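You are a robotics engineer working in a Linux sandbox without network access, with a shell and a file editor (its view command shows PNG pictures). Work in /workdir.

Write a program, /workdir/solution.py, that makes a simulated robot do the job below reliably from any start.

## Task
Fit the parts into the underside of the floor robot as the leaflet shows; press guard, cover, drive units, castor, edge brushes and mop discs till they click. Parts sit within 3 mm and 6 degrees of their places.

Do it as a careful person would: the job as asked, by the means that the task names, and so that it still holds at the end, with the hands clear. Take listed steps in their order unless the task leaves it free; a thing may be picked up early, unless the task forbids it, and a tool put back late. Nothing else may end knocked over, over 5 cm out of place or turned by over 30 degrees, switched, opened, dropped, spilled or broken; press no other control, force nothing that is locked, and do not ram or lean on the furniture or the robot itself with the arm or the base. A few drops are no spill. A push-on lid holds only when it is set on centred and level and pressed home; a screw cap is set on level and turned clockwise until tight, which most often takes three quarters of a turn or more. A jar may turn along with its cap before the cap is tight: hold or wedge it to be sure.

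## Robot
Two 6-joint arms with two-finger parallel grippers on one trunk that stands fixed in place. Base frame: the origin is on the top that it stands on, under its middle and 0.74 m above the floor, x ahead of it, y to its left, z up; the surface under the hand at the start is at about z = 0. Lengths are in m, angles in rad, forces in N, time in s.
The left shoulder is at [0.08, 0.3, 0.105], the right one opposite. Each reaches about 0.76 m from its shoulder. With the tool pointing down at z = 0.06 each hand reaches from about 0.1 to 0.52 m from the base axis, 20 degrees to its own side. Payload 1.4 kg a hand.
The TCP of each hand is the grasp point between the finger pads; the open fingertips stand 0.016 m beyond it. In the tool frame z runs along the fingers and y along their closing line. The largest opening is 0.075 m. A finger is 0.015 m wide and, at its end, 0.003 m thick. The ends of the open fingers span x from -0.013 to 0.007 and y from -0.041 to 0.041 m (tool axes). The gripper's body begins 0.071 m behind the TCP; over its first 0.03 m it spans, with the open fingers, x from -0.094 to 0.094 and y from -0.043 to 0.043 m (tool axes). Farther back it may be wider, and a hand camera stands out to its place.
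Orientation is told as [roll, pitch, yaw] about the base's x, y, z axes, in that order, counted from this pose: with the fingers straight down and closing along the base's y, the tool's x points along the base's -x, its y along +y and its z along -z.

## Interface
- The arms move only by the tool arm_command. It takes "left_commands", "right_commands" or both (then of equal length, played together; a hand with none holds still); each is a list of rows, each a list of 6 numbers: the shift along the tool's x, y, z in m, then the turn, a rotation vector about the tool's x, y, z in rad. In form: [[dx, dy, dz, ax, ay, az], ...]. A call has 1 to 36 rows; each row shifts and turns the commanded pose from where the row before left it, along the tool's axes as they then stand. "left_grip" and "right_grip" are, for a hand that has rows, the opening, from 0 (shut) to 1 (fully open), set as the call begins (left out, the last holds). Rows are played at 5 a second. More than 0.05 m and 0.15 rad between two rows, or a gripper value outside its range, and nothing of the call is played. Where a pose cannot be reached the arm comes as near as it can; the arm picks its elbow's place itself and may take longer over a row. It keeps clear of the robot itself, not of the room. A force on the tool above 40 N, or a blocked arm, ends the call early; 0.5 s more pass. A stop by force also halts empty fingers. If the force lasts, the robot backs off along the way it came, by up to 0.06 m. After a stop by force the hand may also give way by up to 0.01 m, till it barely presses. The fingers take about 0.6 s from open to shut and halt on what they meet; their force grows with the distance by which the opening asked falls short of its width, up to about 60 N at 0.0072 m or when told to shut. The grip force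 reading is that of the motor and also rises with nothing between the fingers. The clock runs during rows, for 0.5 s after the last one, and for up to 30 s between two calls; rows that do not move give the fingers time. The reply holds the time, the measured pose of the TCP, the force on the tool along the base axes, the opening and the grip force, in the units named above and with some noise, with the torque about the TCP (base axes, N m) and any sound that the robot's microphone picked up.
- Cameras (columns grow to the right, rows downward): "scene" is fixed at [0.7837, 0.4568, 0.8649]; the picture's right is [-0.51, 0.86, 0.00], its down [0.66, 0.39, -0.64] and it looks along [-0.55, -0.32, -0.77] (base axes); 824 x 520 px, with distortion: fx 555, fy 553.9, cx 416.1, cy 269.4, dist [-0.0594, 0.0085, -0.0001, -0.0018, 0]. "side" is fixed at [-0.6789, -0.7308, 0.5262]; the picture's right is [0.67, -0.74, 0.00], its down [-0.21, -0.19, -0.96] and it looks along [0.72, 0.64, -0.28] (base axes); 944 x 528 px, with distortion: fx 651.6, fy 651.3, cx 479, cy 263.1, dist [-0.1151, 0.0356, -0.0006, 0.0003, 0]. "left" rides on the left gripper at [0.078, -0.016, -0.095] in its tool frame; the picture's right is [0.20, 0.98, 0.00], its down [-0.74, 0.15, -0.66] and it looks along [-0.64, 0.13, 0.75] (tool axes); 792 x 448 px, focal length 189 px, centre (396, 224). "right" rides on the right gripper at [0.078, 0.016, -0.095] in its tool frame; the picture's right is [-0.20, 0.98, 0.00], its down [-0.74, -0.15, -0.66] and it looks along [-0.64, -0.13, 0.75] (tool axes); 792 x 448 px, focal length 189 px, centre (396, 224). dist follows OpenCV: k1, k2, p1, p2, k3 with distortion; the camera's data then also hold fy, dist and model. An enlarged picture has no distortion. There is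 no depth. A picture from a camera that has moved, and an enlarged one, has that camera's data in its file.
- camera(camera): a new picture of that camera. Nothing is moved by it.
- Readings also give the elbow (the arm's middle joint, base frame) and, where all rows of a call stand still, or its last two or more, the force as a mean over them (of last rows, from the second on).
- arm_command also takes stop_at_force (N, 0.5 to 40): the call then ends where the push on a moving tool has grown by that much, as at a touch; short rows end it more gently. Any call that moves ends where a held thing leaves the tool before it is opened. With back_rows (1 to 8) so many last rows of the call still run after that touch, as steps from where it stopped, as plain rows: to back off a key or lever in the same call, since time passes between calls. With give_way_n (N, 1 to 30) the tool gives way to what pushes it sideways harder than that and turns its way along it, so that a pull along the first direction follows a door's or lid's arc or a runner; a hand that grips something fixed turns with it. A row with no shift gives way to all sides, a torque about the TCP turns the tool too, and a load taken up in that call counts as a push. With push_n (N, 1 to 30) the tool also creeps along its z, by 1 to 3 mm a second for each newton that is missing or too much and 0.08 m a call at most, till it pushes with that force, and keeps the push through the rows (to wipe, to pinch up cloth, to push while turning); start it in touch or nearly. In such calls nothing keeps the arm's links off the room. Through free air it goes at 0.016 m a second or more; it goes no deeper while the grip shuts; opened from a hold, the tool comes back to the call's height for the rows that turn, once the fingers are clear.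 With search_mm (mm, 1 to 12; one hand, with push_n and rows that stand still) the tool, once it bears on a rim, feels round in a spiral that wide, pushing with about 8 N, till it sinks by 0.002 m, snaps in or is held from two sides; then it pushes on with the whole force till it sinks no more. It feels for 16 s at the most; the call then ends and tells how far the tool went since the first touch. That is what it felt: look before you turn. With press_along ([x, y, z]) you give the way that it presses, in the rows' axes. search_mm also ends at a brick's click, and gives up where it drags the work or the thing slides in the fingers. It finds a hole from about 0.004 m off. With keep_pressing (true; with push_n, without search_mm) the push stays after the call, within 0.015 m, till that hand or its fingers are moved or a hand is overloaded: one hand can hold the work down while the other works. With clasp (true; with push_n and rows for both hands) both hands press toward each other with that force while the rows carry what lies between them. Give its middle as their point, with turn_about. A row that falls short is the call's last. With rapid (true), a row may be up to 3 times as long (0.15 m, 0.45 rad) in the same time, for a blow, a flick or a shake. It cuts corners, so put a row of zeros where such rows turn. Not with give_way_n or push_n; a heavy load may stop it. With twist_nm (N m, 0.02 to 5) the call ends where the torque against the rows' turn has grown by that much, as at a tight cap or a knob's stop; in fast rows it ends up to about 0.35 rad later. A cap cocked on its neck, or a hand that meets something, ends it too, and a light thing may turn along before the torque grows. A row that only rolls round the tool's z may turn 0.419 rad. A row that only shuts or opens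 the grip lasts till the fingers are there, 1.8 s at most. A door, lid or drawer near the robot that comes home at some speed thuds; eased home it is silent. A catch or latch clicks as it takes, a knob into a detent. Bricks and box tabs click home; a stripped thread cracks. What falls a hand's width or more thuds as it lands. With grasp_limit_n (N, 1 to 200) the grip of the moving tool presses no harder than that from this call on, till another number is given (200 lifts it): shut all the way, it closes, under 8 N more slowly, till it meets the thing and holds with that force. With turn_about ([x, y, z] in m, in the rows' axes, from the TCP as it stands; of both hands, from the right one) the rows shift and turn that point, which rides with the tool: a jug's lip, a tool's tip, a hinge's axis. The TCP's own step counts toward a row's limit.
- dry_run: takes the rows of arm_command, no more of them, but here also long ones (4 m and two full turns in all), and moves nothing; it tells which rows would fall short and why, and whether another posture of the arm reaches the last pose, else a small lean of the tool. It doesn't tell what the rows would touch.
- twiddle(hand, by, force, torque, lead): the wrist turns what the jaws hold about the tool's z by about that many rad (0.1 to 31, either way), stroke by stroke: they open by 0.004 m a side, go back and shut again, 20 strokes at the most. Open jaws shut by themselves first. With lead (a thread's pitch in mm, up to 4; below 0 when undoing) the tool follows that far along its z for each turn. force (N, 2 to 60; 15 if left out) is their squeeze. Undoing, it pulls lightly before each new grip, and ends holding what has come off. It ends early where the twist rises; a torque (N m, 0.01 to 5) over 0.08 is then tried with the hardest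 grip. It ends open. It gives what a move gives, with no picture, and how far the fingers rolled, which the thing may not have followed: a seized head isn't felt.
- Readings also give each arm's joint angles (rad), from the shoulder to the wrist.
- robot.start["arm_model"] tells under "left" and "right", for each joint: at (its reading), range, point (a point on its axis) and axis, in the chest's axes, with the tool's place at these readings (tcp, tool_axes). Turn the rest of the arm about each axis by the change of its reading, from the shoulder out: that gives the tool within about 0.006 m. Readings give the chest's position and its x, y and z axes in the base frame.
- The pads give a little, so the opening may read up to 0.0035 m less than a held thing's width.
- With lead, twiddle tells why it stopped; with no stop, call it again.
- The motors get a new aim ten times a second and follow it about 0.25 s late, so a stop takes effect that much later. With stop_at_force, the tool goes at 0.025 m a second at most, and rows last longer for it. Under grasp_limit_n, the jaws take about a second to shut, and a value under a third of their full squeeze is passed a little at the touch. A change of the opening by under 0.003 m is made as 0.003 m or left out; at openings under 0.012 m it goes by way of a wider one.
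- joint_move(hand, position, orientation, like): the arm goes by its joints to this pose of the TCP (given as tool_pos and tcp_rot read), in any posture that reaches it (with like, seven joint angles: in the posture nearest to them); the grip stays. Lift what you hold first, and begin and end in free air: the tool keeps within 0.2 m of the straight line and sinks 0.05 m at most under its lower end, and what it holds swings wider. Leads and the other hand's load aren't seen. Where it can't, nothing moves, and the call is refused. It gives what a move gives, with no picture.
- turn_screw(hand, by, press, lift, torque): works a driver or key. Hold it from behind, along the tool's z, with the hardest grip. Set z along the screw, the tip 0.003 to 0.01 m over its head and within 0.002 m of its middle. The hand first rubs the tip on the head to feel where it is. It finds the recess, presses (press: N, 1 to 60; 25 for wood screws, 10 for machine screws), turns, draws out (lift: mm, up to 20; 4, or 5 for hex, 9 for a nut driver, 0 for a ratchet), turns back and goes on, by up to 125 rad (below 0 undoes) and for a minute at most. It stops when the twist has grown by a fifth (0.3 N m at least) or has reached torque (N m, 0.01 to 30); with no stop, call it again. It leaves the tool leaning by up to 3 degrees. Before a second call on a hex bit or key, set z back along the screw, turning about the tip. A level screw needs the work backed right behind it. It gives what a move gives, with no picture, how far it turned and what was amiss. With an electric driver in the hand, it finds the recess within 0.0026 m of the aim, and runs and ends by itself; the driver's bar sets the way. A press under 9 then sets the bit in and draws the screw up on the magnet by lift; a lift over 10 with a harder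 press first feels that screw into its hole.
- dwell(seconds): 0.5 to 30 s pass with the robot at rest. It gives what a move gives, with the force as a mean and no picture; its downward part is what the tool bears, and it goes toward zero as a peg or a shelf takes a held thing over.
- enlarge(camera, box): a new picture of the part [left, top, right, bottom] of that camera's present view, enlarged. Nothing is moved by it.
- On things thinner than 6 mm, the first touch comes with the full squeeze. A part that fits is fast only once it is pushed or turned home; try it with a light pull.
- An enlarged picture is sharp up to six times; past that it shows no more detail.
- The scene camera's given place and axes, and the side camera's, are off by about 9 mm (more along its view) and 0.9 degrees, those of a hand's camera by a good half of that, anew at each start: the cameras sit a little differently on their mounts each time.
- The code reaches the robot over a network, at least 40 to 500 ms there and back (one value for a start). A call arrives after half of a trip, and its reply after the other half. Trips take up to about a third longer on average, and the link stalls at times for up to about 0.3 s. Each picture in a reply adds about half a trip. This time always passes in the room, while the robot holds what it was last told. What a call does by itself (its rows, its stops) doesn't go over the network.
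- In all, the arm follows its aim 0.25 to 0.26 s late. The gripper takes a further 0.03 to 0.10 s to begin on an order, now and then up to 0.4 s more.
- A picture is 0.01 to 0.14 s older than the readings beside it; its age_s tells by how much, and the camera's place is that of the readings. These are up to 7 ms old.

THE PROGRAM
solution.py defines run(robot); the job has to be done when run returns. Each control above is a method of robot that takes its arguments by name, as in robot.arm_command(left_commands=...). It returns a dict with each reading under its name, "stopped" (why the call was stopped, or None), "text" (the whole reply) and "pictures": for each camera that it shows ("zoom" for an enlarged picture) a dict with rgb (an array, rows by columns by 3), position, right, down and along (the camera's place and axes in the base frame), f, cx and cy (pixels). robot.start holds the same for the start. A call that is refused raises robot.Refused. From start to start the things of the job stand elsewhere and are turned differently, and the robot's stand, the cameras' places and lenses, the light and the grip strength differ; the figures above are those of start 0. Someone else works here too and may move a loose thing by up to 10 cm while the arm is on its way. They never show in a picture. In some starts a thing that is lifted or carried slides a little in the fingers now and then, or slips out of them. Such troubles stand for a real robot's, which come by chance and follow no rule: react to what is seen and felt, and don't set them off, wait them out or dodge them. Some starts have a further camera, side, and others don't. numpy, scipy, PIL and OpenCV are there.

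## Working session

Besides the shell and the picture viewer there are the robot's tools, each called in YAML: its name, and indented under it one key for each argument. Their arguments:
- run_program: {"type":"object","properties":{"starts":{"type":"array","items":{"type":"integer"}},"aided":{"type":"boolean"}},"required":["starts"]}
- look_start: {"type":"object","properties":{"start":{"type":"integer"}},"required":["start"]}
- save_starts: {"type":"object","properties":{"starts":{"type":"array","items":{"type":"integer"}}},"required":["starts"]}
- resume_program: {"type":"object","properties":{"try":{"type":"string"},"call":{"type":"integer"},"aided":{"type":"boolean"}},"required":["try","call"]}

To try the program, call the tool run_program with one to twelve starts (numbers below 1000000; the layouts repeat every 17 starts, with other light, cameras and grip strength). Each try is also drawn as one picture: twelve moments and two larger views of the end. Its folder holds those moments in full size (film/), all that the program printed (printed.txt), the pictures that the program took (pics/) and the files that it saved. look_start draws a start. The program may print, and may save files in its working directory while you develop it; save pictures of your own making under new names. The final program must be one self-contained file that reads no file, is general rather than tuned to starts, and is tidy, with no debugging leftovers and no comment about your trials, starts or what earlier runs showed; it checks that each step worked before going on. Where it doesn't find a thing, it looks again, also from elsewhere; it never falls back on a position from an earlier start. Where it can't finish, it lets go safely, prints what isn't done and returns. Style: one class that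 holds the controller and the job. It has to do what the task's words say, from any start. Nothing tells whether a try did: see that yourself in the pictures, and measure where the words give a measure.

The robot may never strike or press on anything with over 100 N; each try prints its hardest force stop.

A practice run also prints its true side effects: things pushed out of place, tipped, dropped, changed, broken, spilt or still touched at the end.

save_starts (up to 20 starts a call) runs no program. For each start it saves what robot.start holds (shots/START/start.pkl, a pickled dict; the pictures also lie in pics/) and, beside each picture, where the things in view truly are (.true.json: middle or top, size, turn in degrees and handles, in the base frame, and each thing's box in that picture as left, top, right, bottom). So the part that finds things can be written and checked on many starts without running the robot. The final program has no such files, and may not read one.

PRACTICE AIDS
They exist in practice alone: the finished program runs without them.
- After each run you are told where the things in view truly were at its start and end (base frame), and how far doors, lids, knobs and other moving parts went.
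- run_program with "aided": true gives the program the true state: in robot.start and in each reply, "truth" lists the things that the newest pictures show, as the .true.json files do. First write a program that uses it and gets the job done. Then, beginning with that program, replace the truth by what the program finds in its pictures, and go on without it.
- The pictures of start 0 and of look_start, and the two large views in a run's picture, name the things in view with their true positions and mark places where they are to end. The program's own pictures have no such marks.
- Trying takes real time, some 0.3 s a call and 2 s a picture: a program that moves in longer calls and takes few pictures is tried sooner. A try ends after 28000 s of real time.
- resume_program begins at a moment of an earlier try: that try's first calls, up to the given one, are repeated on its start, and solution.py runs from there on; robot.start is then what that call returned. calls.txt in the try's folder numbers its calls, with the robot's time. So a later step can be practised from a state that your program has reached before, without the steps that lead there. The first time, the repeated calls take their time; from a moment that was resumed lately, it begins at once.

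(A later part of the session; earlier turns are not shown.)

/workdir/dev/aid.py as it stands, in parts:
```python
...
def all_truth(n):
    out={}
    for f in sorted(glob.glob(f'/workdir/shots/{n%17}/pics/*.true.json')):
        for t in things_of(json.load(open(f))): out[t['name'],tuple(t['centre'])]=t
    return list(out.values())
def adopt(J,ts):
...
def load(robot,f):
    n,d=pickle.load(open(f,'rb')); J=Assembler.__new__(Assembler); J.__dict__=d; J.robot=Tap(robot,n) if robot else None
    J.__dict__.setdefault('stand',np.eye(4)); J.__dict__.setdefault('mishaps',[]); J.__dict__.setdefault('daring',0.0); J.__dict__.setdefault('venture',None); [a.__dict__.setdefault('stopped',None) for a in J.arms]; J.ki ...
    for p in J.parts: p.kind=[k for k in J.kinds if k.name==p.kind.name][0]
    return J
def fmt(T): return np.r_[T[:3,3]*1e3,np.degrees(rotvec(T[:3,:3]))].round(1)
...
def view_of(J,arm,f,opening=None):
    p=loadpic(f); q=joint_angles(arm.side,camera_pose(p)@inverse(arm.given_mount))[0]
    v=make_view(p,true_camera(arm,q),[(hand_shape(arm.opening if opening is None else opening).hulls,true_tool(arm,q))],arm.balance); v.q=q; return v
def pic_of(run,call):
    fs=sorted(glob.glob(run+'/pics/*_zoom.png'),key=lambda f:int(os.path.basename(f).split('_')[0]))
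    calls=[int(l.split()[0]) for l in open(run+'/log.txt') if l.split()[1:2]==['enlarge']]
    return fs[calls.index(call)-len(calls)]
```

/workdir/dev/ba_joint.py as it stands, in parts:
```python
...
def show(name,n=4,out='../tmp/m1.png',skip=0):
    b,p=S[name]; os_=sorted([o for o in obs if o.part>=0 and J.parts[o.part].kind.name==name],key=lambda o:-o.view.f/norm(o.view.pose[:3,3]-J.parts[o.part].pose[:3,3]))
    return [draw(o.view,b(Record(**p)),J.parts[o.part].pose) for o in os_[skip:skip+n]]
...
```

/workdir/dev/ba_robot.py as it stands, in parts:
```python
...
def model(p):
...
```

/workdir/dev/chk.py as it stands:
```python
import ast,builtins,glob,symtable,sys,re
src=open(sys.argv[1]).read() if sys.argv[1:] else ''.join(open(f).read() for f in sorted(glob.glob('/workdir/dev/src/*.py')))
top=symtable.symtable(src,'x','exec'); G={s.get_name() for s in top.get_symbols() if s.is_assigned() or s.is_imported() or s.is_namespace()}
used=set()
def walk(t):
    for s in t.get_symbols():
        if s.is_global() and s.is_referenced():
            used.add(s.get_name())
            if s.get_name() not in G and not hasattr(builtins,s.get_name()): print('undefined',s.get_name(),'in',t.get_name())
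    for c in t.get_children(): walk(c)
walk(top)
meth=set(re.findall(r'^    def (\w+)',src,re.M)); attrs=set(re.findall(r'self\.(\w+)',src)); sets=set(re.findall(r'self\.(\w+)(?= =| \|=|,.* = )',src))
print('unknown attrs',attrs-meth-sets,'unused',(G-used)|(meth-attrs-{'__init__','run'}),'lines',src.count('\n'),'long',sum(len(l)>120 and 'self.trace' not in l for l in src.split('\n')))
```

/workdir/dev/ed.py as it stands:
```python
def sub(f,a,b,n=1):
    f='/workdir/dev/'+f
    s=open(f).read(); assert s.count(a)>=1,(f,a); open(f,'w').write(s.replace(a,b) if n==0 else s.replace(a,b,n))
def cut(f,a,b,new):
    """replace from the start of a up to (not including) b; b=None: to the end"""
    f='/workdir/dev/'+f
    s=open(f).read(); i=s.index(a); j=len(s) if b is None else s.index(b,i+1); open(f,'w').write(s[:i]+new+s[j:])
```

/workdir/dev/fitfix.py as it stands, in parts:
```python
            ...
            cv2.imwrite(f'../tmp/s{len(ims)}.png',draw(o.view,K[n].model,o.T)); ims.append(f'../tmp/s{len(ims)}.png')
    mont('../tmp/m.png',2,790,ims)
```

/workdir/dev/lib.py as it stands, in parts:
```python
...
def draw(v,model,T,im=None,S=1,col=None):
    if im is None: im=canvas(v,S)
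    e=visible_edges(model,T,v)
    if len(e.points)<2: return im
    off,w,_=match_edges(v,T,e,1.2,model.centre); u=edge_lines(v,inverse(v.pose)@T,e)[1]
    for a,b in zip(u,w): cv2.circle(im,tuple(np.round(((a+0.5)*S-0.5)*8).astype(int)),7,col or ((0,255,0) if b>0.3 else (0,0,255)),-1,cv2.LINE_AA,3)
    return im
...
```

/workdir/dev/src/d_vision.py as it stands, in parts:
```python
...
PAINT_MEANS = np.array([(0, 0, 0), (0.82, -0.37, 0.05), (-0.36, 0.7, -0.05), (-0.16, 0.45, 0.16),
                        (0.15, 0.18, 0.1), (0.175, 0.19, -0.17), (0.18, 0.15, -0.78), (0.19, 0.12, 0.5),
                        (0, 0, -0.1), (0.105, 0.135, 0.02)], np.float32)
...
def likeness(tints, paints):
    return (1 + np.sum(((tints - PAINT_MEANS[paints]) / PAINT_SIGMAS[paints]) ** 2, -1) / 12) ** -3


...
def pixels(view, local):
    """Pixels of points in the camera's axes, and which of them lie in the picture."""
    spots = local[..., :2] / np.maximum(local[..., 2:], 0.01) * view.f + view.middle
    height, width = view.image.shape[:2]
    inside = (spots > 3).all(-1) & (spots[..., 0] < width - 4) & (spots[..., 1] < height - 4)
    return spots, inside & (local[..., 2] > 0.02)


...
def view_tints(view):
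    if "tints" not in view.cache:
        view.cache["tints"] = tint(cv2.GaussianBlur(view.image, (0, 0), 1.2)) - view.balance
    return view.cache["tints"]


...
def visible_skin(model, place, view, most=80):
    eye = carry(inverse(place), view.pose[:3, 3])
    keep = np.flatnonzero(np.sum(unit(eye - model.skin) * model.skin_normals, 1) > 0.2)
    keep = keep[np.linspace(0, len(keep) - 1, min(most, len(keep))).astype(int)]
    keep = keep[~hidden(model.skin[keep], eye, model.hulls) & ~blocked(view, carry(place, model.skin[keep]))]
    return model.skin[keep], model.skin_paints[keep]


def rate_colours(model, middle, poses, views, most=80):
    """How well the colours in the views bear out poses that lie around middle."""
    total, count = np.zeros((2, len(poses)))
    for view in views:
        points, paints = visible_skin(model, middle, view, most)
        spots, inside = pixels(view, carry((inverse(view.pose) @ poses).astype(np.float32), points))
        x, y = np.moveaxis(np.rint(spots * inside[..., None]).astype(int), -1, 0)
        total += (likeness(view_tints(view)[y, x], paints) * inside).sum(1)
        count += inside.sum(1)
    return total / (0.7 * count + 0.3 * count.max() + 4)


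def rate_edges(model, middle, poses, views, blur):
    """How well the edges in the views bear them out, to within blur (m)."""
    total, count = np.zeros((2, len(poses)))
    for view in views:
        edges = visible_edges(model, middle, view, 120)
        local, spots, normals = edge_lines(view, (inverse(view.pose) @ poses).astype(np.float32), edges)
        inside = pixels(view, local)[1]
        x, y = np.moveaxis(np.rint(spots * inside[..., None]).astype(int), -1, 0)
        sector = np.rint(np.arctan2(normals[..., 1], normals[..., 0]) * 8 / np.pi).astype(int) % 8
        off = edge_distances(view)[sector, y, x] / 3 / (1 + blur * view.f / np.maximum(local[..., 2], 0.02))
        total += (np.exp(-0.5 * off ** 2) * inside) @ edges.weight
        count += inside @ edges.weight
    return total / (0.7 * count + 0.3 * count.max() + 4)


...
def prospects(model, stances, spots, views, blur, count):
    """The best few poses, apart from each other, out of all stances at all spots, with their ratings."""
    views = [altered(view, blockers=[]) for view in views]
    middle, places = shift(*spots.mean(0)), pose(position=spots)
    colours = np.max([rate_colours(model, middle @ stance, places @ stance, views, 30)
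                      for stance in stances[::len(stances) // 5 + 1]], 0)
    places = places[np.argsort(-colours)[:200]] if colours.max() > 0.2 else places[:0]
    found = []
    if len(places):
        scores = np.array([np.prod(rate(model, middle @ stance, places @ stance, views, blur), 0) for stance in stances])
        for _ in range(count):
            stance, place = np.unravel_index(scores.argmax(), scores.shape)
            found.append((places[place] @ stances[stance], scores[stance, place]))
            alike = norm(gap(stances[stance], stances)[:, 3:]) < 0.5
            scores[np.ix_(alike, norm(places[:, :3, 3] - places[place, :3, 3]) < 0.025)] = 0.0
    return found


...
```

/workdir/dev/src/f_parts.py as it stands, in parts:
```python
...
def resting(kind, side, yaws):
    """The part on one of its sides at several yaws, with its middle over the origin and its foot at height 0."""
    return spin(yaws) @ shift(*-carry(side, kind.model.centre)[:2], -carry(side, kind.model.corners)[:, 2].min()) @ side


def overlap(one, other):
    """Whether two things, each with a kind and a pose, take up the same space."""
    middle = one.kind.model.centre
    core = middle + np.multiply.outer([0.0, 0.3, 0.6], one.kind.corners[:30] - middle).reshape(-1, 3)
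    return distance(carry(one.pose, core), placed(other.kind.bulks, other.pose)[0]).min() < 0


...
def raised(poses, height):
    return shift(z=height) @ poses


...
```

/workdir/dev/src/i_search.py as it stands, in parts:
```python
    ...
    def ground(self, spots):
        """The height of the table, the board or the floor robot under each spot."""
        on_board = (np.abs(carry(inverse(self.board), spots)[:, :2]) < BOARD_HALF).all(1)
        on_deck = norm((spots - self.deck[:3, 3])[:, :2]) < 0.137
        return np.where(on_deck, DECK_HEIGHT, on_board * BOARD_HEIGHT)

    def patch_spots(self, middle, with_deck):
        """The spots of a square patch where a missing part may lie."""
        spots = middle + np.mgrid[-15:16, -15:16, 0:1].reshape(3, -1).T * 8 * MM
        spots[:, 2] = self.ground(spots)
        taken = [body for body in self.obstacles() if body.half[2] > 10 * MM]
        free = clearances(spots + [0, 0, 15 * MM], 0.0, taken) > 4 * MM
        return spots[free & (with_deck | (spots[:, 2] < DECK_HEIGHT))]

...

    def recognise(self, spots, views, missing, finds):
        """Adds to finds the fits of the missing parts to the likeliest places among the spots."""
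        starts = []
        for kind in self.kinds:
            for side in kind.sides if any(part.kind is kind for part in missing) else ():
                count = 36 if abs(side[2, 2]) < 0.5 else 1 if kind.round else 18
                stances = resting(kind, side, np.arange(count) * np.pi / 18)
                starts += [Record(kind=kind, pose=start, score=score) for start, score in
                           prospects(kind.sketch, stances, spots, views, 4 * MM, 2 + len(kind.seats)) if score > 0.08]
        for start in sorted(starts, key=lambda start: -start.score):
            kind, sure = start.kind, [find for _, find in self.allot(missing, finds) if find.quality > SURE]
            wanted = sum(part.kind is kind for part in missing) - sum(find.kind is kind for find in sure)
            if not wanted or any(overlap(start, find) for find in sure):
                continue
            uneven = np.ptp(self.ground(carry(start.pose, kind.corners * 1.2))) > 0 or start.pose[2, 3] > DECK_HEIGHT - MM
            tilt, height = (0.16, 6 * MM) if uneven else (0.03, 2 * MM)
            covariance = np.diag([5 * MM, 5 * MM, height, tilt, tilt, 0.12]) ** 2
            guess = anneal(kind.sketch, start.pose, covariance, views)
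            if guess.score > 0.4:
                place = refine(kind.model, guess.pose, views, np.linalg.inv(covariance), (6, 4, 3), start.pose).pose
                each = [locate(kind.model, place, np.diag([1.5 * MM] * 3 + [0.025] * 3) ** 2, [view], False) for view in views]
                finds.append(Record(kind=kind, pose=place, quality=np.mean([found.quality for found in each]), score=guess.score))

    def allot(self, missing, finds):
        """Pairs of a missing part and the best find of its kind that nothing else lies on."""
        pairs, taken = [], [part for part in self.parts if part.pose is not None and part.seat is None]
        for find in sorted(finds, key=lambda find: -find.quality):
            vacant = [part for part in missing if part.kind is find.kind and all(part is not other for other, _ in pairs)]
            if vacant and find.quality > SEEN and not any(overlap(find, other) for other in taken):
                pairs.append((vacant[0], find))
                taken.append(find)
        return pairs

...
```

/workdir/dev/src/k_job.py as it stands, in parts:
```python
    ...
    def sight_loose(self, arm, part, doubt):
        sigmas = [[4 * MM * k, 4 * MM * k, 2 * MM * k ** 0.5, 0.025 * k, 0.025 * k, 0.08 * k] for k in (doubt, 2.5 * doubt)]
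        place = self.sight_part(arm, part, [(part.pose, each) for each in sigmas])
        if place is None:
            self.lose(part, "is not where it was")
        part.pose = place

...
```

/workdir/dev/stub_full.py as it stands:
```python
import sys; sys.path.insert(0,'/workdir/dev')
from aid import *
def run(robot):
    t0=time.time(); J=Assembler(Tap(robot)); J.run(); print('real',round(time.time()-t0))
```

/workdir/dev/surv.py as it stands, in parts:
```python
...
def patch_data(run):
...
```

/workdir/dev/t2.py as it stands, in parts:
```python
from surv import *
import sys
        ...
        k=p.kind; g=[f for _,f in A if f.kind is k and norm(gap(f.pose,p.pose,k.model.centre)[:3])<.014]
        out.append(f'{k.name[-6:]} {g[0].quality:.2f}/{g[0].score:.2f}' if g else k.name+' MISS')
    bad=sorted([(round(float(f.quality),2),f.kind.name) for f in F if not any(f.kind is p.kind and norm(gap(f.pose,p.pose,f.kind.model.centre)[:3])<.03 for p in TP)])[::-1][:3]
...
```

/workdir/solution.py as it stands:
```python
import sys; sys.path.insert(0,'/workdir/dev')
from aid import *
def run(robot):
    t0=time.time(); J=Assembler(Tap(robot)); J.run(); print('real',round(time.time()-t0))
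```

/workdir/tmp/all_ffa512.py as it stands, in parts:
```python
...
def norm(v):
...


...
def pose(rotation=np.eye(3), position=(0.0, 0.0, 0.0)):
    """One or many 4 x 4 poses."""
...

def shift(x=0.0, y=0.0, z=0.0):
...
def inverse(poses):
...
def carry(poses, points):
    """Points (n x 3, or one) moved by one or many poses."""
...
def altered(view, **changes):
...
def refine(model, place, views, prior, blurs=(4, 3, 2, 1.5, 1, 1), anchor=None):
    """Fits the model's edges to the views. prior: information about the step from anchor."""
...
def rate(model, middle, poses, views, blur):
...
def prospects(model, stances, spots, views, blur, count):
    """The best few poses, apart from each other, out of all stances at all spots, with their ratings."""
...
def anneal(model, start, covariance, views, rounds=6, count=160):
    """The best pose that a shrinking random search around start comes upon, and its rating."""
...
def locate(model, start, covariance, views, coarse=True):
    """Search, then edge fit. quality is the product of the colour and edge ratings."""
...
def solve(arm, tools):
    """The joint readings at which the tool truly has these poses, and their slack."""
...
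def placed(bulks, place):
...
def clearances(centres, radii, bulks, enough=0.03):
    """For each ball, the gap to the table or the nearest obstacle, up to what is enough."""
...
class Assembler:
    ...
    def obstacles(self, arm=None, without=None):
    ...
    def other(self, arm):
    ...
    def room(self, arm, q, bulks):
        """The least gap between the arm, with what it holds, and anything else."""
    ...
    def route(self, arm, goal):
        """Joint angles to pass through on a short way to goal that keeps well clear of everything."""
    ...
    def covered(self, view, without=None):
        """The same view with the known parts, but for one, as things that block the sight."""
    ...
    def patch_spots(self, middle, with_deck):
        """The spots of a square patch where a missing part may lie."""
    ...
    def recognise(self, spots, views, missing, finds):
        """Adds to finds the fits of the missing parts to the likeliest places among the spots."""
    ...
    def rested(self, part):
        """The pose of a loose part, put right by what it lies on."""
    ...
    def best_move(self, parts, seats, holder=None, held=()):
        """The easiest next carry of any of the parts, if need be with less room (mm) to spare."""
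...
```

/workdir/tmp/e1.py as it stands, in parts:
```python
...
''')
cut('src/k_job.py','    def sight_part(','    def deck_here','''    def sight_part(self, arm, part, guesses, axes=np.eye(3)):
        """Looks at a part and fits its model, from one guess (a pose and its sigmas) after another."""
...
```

View /workdir/tmp/m.png

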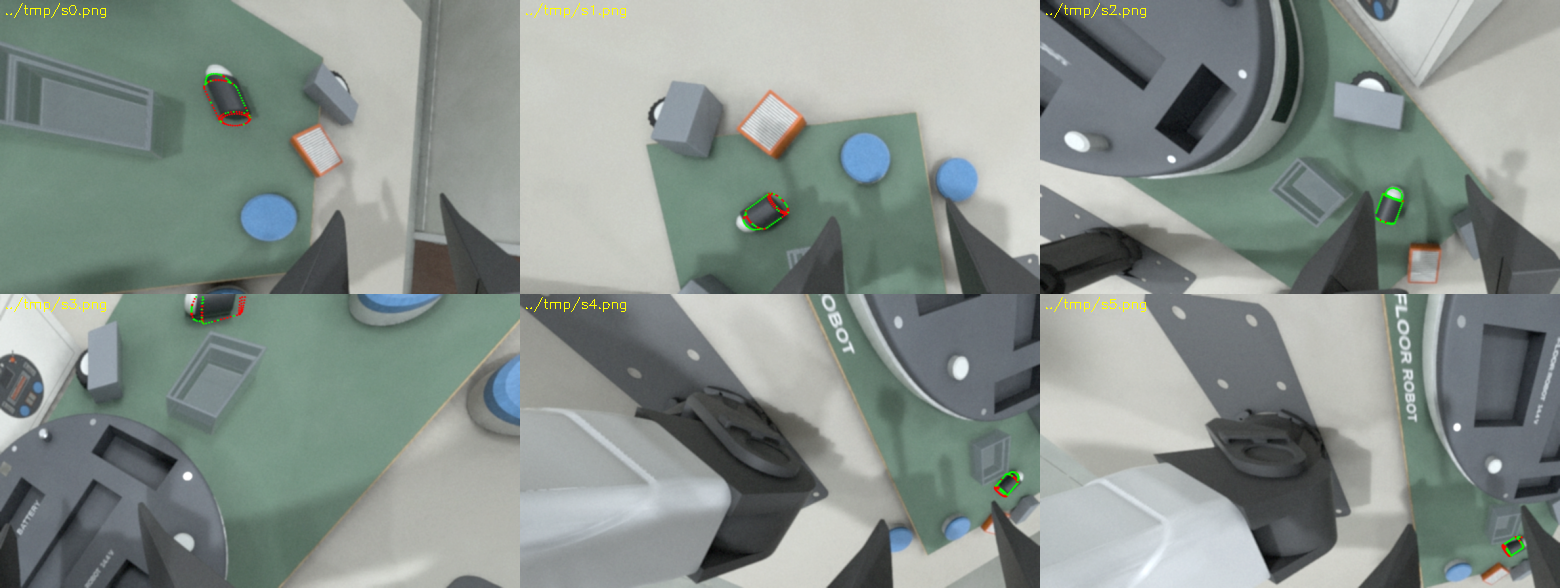

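```bash
cd /workdir/dev && cat > t.py <<'E'
from aid import *
R='../runs/025_start135'
J=load(None,R+'/c364.pkl'); a=J.arms[1]; k=J.kinds[5]; P=[p for p in J.parts if p.kind is k][0]
vs=[J.covered(view_of(J,a,pic_of(R,c),.075)) for c in (70,74)]
for v in vs: v.blockers.append((J.deck_model.hulls,J.deck))
spots=J.patch_spots(np.r_[.32,-.6,0],False); print(len(spots), norm(spots[:,:2]-[.347,-.547]).min())
for side in k.sides:
    count = 36 if abs(side[2, 2]) < 0.5 else 1
    for p,s in prospects(k.sketch,resting(k,side,np.arange(count)*np.pi/18),spots,vs,4*MM,3):
        cov=np.diag([5 * MM, 5 * MM, 2*MM, .03,.03, 0.12]) ** 2
        g=anneal(k.sketch,p,cov,vs); print(fmt(p),s,g.score,fmt(g.pose))
F=[]; J.recognise(spots,vs,[P],F); print([(fmt(f.pose),f.quality) for f in F])
print([(p.kind.name,overlap(f,p)) for p in J.parts if p.pose is not None for f in F[:1]])
E
python t.py; grep "patch" ../runs/025_start135/log.txt | sed -n '2p;3p;30p;50p;51p;52p' | cut -c1-400
```

```text
845 0.004242640687119328
[ 328. -624.   12.    0.    0.    0.] 0.5578367882632377 0.6516197285335774 [ 331.8 -623.8   12.2   -0.3   -0.5   -0.7]
[ 320. -648.    0.    0.    0.    0.] 0.3237832986570539 0.6271232082552551 [ 316.4 -635.2   -0.3   -0.3    1.9   -1.3]
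[ 360. -648.    0.    0.    0.    0.] 0.24390603763793967 0.4202388585741912 [ 360.6 -650.5    0.4   -0.1    0.9   -7.2]
[ 324.4 -660.1   14.4   29.6  110.4  110.4] 0.5604703256413806 0.6180968928874742 [ 317.6 -659.3   14.7   31.   109.2  108. ]
[ 307.9 -651.6   14.4   52.4   90.7   90.7] 0.5179656265446334 0.5539979046751398 [ 307.2 -649.1   13.8   53.3   89.2   89.8]
[ 356.1 -620.4   26.4   80.9  -46.7  -46.7] 0.5114281944347082 0.6546707095419221 [ 355.4 -622.3   25.8   81.7  -43.5  -43. ]
[(array([ 322.4, -661.5,   12.6,   33.6,  103.6,  110.4]), np.float64(0.40862732242720595)), (array([ 333.5, -623.7,   21.1,   -7.2,   -7.7,    1.3]), np.float64(0.4234944767064104)), (array([ 310.6, -649.8,   12.6,   51.3,   92.5,   92.1]), np.float64(0.15444575471195862)), (array([ 352.5, -624.1,   26.2,   72.3,  -35.5,  -47.6]), np.float64(0.3410536874258891)), (array([ 318.7, -644.6,   -4.7,   -8.6,   -3.2,    0. ]), np.float64(0.3718220781582194)), (array([ 363.4, -644.7,   -2.8,    4.9,   -0.5,    0.2]), np.float64(0.18729133394378356))]
[('brush roller', np.False_), ('roller guard', np.False_), ('battery', np.False_), ('battery cover', np.False_), ('drive unit', np.False_), ('drive unit', np.False_), ('dust box', np.False_), ('filter', np.True_), ('edge brush', np.False_), ('edge brush', np.False_), ('mop disc', np.False_), ('mop disc', np.False_)]
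>> 74 patch 1 [ 0.32 -0.6   0.  ] 2 [('edge brus', 0.75), ('edge brus', 0.74), ('roller gu', 0.72), ('filter', 0.7), ('mop disc', 0.67), ('battery', 0.63), ('drive uni', 0.57)]
>> 80 patch 2 [ 0.32 -0.36  0.  ] 2 [('edge brus', 0.75), ('edge brus', 0.74), ('roller gu', 0.72), ('filter', 0.7), ('mop disc', 0.67), ('drive uni', 0.63), ('battery', 0.63), ('dust box', 0.57), ('drive uni', 0.57)]
>> 267 patch 29 [ 0.1  -0.36  0.  ] 2 [('edge brus', 0.75), ('edge brus', 0.74), ('roller gu', 0.72), ('filter', 0.7), ('mop disc', 0.67), ('brush rol', 0.65), ('drive uni', 0.63), ('mop disc', 0.63), ('battery', 0.63), ('dust box', 0.57), ('drive uni', 0.57), ('battery c', 0.35)]
>> 398 patch 3 [ 0.32 -0.12  0.  ] 2 []
>> 403 patch 4 [0.1  0.12 0.  ] 2 []
>> 408 patch 5 [ 0.1 -0.6  0. ] 2 []
```

```bash
cd /workdir/dev && cat > e.py <<'E'
from ed import *
f='src/i_search.py'
sub(f,'''    def patch_spots(self''','''    def uneven(self, kind, place):
        """Whether a part that lies there may well lie tilted."""
        middle = kind.model.centre
        levels = self.ground(carry(place, middle + 1.2 * (kind.corners - middle)))
        return np.ptp(levels) > 0 or levels[0] == DECK_HEIGHT

    def patch_spots(self''')
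sub(f,'''        taken = [body for body in self.obstacles() if body.half[2] > 10 * MM]
        free = clearances(spots + [0, 0, 15 * MM], 0.0, taken) > 4 * MM
''','''        free = clearances(spots + [0, 0, 11 * MM], 0.0, self.obstacles()) > 3 * MM
''')
cut(f,'    def recognise(','    def allot(','''    def examine(self, start, views):
        """The fit of a kind of part to the views, near a pose at which it may lie."""
        kind = start.kind
        tilt, height = (0.16, 6 * MM) if self.uneven(kind, start.pose) else (0.03, 2 * MM)
        covariance = np.diag([5 * MM, 5 * MM, height, tilt, tilt, 0.12]) ** 2
        guess = anneal(kind.sketch, start.pose, covariance, views)
        if guess.score < 0.4:
            return Record(kind=kind, pose=guess.pose, quality=0.0)
        place = refine(kind.model, guess.pose, views, np.linalg.inv(covariance), (6, 4, 3), start.pose).pose
        each = [locate(kind.model, place, np.diag([2 * MM] * 3 + [0.025] * 3) ** 2, [view], False) for view in views]
        return Record(kind=kind, pose=place, quality=np.mean([found.quality for found in each]))

    def recognise(self, spots, views, missing, finds):
        """Adds to finds the fits of the missing parts to the likeliest places among the spots."""
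        def sure():
            return [find for _, find in self.allot(missing, finds) if find.quality > SURE]

        def wanted(kind):
            return sum(part.kind is kind for part in missing) > sum(find.kind is kind for find in sure())

        tried, known = [], None
        while known != len(sure()):
            known, starts = len(sure()), []
            taken = [body for find in sure() for body in placed(find.kind.bulks, find.pose)]
            spots = spots[clearances(spots + [0, 0, 11 * MM], 0.0, taken) > 6 * MM]
            for kind, side in [(kind, side) for kind in self.kinds for side in kind.sides if wanted(kind)]:
                count = 36 if abs(side[2, 2]) < 0.5 else 1 if kind.round else 18
                stances = resting(kind, side, np.arange(count) * np.pi / 18)
                starts += [Record(kind=kind, pose=start, score=score) for start, score in
                           prospects(kind.sketch, stances, spots, views, 4 * MM, 2 + len(kind.seats)) if score > 0.08]
            for start in sorted(starts, key=lambda start: -start.score):
                new = not any(other.kind is start.kind and np.allclose(other.pose, start.pose) for other in tried)
                if new and wanted(start.kind) and not any(overlap(start, find) for find in sure()):
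                    tried.append(start)
                    finds.append(self.examine(start, views))

''')
sub('src/k_job.py','''        sigmas = [[4 * MM * k, 4 * MM * k, 2 * MM * k ** 0.5, 0.025 * k, 0.025 * k, 0.08 * k] for k in (doubt, 2.5 * doubt)]
''','''        tilt = 0.07 if self.uneven(part.kind, part.pose) else 0.025
        sigmas = [np.array([4 * MM, 4 * MM, 2.5 * MM, tilt, tilt, 0.08]) * k for k in (doubt, 2.5 * doubt)]
''')
sub('t2.py',"/{g[0].score:.2f}","")
E
python e.py; python chk.py; cat surv.py; python t.py 2>&1 | tail -2
```

```text
unknown attrs set() unused {'section', 'Assembler', 'misfit'} lines 1890 long 17
from aid import *
def patch_data(run):
    J=load(None,run+'/prep.pkl'); out=[]
    for m,recs in pickle.load(open(run+'/views.pkl','rb')):
        vs=[]
        for r in recs:
            p=loadpic(pic_of(run,r['call'])); vs.append(make_view(p,r['pose'],[(hand_shape(.075).hulls,r['tool'])],r['balance']))
        out.append((m,vs))
    return J,out
[(array([ 384.2, -654.3,    5. ,   42.2,  -76.1,  -97.6]), np.float64(0.12934282830191363)), (array([ 378.9, -661.7,    8.6,   37. ,  -93.8, -108.3]), np.float64(0.1371888522359193)), (array([ 298.7, -684.4,   18. ,   36.2,  115.3,  102. ]), 0.0), (array([ 363.4, -644.7,   -2.8,    4.9,   -0.5,    0.2]), np.float64(0.1853126099060101)), (array([ 294.2, -661.3,   -0.2,   -0.2,    1.5,   -0.2]), 0.0), (array([ 316.5, -676.9,   -0.8,   -0.3,    0. ,    5.7]), 0.0)]
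[('brush roller', np.False_), ('roller guard', np.False_), ('battery', np.False_), ('battery cover', np.False_), ('drive unit', np.False_), ('drive unit', np.False_), ('dust box', np.False_), ('filter', np.True_), ('edge brush', np.False_), ('edge brush', np.False_), ('mop disc', np.False_), ('mop disc', np.False_)]
```

```bash
cd /workdir/dev && cat > t.py <<'E'
from aid import *
R='../runs/025_start135'
J=load(None,R+'/c364.pkl'); a=J.arms[1]; k=J.kinds[5]; P=[p for p in J.parts if p.kind is k][0]
vs=[altered(view_of(J,a,pic_of(R,c),.075),blockers=[]) for c in (70,74)]
spots=J.patch_spots(np.r_[.32,-.6,0],False); print(len(spots), norm(spots[:,:2]-[.347,-.547]).min())
st=resting(k,k.lying,np.arange(36)*np.pi/18); middle=shift(*spots.mean(0)); places=pose(position=spots)
for V in (vs,vs[:1],vs[1:]):
    S=np.array([rate(k.model,middle@s,places@s,V,4*MM) for s in st]); i=norm(spots[:,:2]-[.347,-.547])<.008
    pr=S.prod(1); j=np.unravel_index(np.where(i,pr,0).argmax(),pr.shape); print('true',S[j[0],:,j[1]],spots[j[1]],j)
    j=np.unravel_index(pr.argmax(),pr.shape); print('best',S[j[0],:,j[1]],spots[j[1]],j)
    print([(fmt(p)[:3],round(float(s),2)) for p,s in prospects(k.sketch,st,spots,V,4*MM,3)])
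print([(p.kind.name,fmt(p.pose)[:3]) for p in J.parts if p.pose is not None and p.pose[1,3]<-.5]); print(fmt(J.board))
im=draw(vs[0],k.model,places[j[1]]@st[j[0]]); cv2.imwrite('../tmp/m.png',im)
E
python t.py
```

```text
796 0.004242640687119328
true [0.26 0.48] [ 0.35 -0.55  0.01] (np.int64(0), np.int64(499))
best [0.7  0.88] [ 0.37 -0.54  0.01] (np.int64(12), np.int64(558))
[(array([ 389.8, -648. ,   14.4]), 0.46), (array([ 374.9, -665.8,   14.4]), 0.44), (array([ 297.1, -681.8,   14.4]), 0.36)]
true [0.18 0.65] [ 0.35 -0.54  0.01] (np.int64(2), np.int64(500))
best [0.7  0.91] [ 0.37 -0.54  0.01] (np.int64(12), np.int64(558))
[(array([ 372.1, -667.6,   14.4]), 0.41), (array([ 371.6, -668.1,   14.5]), 0.38), (array([ 383.2, -648. ,   14.4]), 0.37)]
true [0.39 0.44] [ 0.35 -0.55  0.01] (np.int64(35), np.int64(499))
best [0.65 0.82] [ 0.37 -0.54  0.01] (np.int64(12), np.int64(558))
[(array([ 389.8, -648. ,   14.4]), 0.47), (array([ 374.9, -665.8,   14.4]), 0.46), (array([ 294.2, -678.9,   14.4]), 0.35)]
[('drive unit', array([ 406.7, -649.5,   13.4])), ('filter', array([ 334.1, -635.6,    6.4])), ('mop disc', array([ 233.6, -578.7,   13.2])), ('mop disc', array([ 120.7, -536.8,    1.6]))]
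[ 319.9 -243.9    0.    -0.    -0.   -90.6]
```

```bash
cd /workdir/dev && cat > e.py <<'E'
from ed import *
f='src/d_vision.py'
cut(f,'def rate_colours(','def rate_edges(','''def rate_colours(model, middle, poses, views, most=80, fussy=False):
    """How well the colours in the views bear out poses that lie around middle. fussy: each paint has to show."""
    total, count = np.zeros((2, len(poses), len(PAINT_MEANS)))
    for view in views:
        points, paints = visible_skin(model, middle, view, most)
        spots, inside = pixels(view, carry((inverse(view.pose) @ poses).astype(np.float32), points))
        x, y = np.moveaxis(np.rint(spots * inside[..., None]).astype(int), -1, 0)
        which = np.eye(len(PAINT_MEANS))[paints]
        total += (likeness(view_tints(view)[y, x], paints) * inside) @ which
        count += inside @ which
    worst = np.sqrt(((total + 1) / (count + 1)).min(1)) if fussy else 1.0
    return worst * total.sum(1) / (0.7 * count.sum(1) + 0.3 * count.sum(1).max() + 4)


''')
cut(f,'    colours = np.max([rate_colours(model, middle @ stance','    found = []','''    colours = np.max([rate_colours(model, middle @ stance, places @ stance, views, 30, fussy=True)
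                      for stance in stances[::len(stances) // 10 + 1]], 0)
    places = places[np.argsort(-colours)[:200]] if colours.max() > 0.1 else places[:0]
''')
sub(f,'''    views = [altered(view, blockers=[]) for view in views]
''','''    if not len(spots):
        return []
    views = [altered(view, blockers=[]) for view in views]
''')
E
python e.py; python t.py | grep "^\[(array"; ls ../runs/*/views.pkl; (timeout 550 python t2.py ../runs/021_start10{2,3,4} > ../tmp/p1.txt 2>&1 & timeout 550 python t2.py ../runs/021_start10{5,6,7} > ../tmp/p2.txt 2>&1; wait); cat ../tmp/p1.txt ../tmp/p2.txt
```

```text
[(array([ 347.9, -547.6,   26.4]), 0.62), (array([ 389.8, -648. ,   14.4]), 0.46), (array([ 374.9, -665.8,   14.4]), 0.44)]
[(array([ 347.9, -547.6,   26.4]), 0.63), (array([ 372.1, -667.6,   14.4]), 0.41), (array([ 344.8, -536. ,   26.4]), 0.39)]
[(array([ 347.9, -547.6,   26.4]), 0.53), (array([ 389.8, -648. ,   14.4]), 0.47), (array([ 374.9, -665.8,   14.4]), 0.46)]
../runs/021_start103/views.pkl
../runs/021_start104/views.pkl
../runs/021_start106/views.pkl
../runs/022_start102/views.pkl
../runs/022_start107/views.pkl
Traceback (most recent call last):
  File "/workdir/dev/t2.py", line 4, in <module>
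    n=int(run.split('start')[1]); J,D=patch_data(run); P=[Record(kind=k,pose=None,seat=None) for k in J.kinds for _ in k.seats]; B=J.board; adopt(J,all_truth(n)); TP=J.parts; J.parts=P; J.board=B
                                      ~~~~~~~~~~^^^^^
  File "/workdir/dev/surv.py", line 3, in patch_data
    J=load(None,run+'/prep.pkl'); out=[]
  File "/workdir/dev/aid.py", line 48, in load
    n,d=pickle.load(open(f,'rb')); J=Assembler.__new__(Assembler); J.__dict__=d; J.robot=Tap(robot,n) if robot else None
                    ~~~~^^^^^^^^
FileNotFoundError: [Errno 2] No such file or directory: '../runs/021_start102/prep.pkl'
Traceback (most recent call last):
  File "/workdir/dev/t2.py", line 4, in <module>
    n=int(run.split('start')[1]); J,D=patch_data(run); P=[Record(kind=k,pose=None,seat=None) for k in J.kinds for _ in k.seats]; B=J.board; adopt(J,all_truth(n)); TP=J.parts; J.parts=P; J.board=B
                                      ~~~~~~~~~~^^^^^
  File "/workdir/dev/surv.py", line 3, in patch_data
    J=load(None,run+'/prep.pkl'); out=[]
  File "/workdir/dev/aid.py", line 48, in load
    n,d=pickle.load(open(f,'rb')); J=Assembler.__new__(Assembler); J.__dict__=d; J.robot=Tap(robot,n) if robot else None
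                    ~~~~^^^^^^^^
FileNotFoundError: [Errno 2] No such file or directory: '../runs/021_start105/prep.pkl'
```

```bash
cd /workdir/dev && (timeout 550 python t2.py ../runs/021_start10{3,4,6} > ../tmp/p1.txt 2>&1 & timeout 550 python t2.py ../runs/022_start10{2,7} > ../tmp/p2.txt 2>&1; wait); cat ../tmp/p1.txt ../tmp/p2.txt; cat > t.py <<'E'
from aid import *
# route tests from failing checkpoints
for f,tag in (('025_start123',None),('025_start126','c313'),('025_start124','c560'),('025_start120','c524'),('025_start124','c591')):
    cs=sorted(glob.glob(f'../runs/{f}/c*.pkl'),key=lambda s:int(os.path.basename(s)[1:-4]))
    J=load(None,f'../runs/{f}/{tag}.pkl' if tag else cs[-3])
    for a in J.arms: a.rest=np.array([-0.85, -0.35, 1.6, 1.25, np.pi / 2, 0.0]); a.q=a.rest; a.part=None
    k=[p.kind for p in J.parts if p.seat is None][0]
    for p in J.parts:
        if p.pose is None: p.pose=p.last
    loose=[p for p in J.parts if p.kind is k and p.seat is None]
    for p in loose: p.pose=J.rested(p)
    t0=time.time(); m=J.best_move(loose,k.seats); print(f,k.name,fmt(loose[0].pose),'daring',J.daring,m and (m.arm.name,round(m.total,1),round(m.grip.cost,1),fmt(m.stand)),round(time.time()-t0,1))
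    if m is None: continue
    a=m.arm; a.opening=m.grip.opening; q1=solve(a,raised(m.start@m.grip.pose,HOVER))[0]; q2=solve(a,raised(m.stand@m.way@m.grip.pose,.03))[0]
    for g in (q1,q2):
        t0=time.time(); r=J.route(a,g); pts=np.vstack([np.linspace(x,y,30) for x,y in zip([a.q,*r],r)]); room=J.room(a,pts,J.obstacles(a,a.part))
        print('   nodes',len(r),'room',(room[[0,-1]]*1e3).round(),round(room.min()*1e3),round(time.time()-t0,1),'s')
        a.q=g; a.part=m.part; a.held=inverse(m.grip.pose); a.opening=m.grip.width
E
python t.py
```

```text
103 time 69 patches 14 158  brush 0.58  brush 0.64  cover 0.70  guard 0.81 attery 0.71 castor 0.69 e unit 0.72 e unit 0.78 filter 0.70 p disc 0.69 p disc 0.69 roller 0.42 st box 0.68 [(0.36, 'drive unit'), (0.35, 'battery cover'), (0.33, 'battery cover')]
104 time 58 patches 14 123  brush 0.70  cover 0.72  guard 0.73 attery 0.59 castor 0.74 e unit 0.58 e unit 0.64 edge brush MISS filter 0.64 p disc 0.62 p disc 0.71 roller 0.50 st box 0.72 [(0.38, 'battery cover'), (0.29, 'battery cover'), (0.28, 'battery cover')]
106 time 89 patches 14 239  brush 0.67  brush 0.75  cover 0.74  guard 0.78 attery 0.58 castor 0.67 e unit 0.56 e unit 0.68 filter 0.61 p disc 0.66 p disc 0.72 roller 0.55 st box 0.65 [(0.44, 'drive unit'), (0.43, 'drive unit'), (0.43, 'battery cover')]
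102 time 55 patches 10 122  brush 0.64  brush 0.72  cover 0.73  guard 0.76 attery 0.60 castor 0.65 e unit 0.60 e unit 0.64 filter 0.69 p disc 0.69 p disc 0.70 roller 0.59 st box 0.69 [(0.29, 'drive unit'), (0.28, 'drive unit'), (0.28, 'drive unit')]
107 time 63 patches 12 141  brush 0.68  brush 0.71  cover 0.71  guard 0.69 attery 0.69 castor 0.76 e unit 0.62 e unit 0.66 filter 0.70 p disc 0.68 p disc 0.77 roller 0.47 st box 0.60 [(0.38, 'castor'), (0.36, 'castor'), (0.34, 'battery cover')]
025_start123 battery cover [ 22.6 178.    0.    0.    0.   65.1] daring 0.0 ('left', np.float64(9.2), np.float64(3.3), array([330., 360.,  12.,   0.,   0., 120.])) 1.3
   nodes 2 room [30. 12.] 12 0.5 s
   nodes 4 room [12. 30.] 12 0.7 s
025_start126 drive unit [ 419.8 -425.6   26.4  123.     8.9 -123. ] daring 0.0 ('right', np.float64(4.4), 0.4, array([240., -40.,  12.,   0.,   0., 160.])) 3.6
   nodes 1 room [30. 23.] 23 0.0 s
   nodes 3 room [25. 30.] 25 0.5 s
025_start124 castor [ 673.4 -459.6   14.5   89.7   -9.1   -9.1] daring 0.0 ('right', np.float64(8.4), np.float64(1.5), array([251.6,  20.1,  26.4,  87.8, -23.5, -23.5])) 4.0
   nodes 1 room [30.  4.] 4 0.0 s
   nodes 3 room [16. 30.] 16 0.7 s
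025_start120 battery cover [168.1  70.3  13.3 -12.2 -13.2  13.5] daring 0.0 ('left', np.float64(5.0), np.float64(1.2), array([240.,  40.,  12.,   0.,   0., 160.])) 2.7
   nodes 1 room [30. 30.] 30 0.0 s
   nodes 1 room [30. 22.] 22 0.0 s
025_start124 castor [ 674.1 -457.5   14.4   89.7   -9.1   -9.1] daring 0.0 ('right', np.float64(9.6), np.float64(2.0), array([251.6,  20.1,  26.4,  87.8, -23.5, -23.5])) 3.2
   nodes 1 room [30.  2.] 2 0.0 s
   nodes 4 room [14. 30.] 14 0.7 s
```

```bash
cd /workdir/dev && cat > t.py <<'E'
from surv import *
run='../runs/021_start104'; n=104
J,D=patch_data(run); P=[Record(kind=k,pose=None,seat=None) for k in J.kinds for _ in k.seats if k.name=='edge brush']; B=J.board; adopt(J,all_truth(n)); TP=[p for p in J.parts if p.kind.name=='edge brush']; J.parts=P; J.board=B
print([fmt(p.pose) for p in TP], fmt(B)); F=[]
for i,(m,vs) in enumerate(D):
    if min(np.abs(m-p.pose[:3,3])[:2].max() for p in TP)>.14: continue
    F=[]; J.recognise(J.patch_spots(m,False),vs[:2],P,F); print(m,len(vs),[(fmt(f.pose)[:3],round(float(f.quality),2)) for f in F])
E
python t.py
```

```text
[array([290.8, 264.6,  12. ,   0. ,   0. ,  -4.4]), array([199.3, 341.2,  12. ,   0. ,   0. , 103.6])] [333.2 -31.4   0.    0.    0.  -89.8]
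[0.33 0.33 0.  ] 3 [(array([285.2, 273.8,  11.1]), 0.7), (array([442.7, 284. ,  13.8]), 0.21), (array([446.1, 219.1,  12. ]), 0.18), (array([443.7, 239.3,  12.2]), 0.0), (array([453. , 280.5,   8.5]), 0.26)]
[0.11 0.33 0.  ] 3 [(array([186.2, 337.4,  15.4]), 0.66), (array([184.9, 337.8,  13.5]), 0.67)]
```

```bash
cd /workdir && python dev/chk.py && cp dev/stub_full.py solution.py
```

```text
unknown attrs set() unused {'misfit', 'Assembler', 'section'} lines 1894 long 17
```

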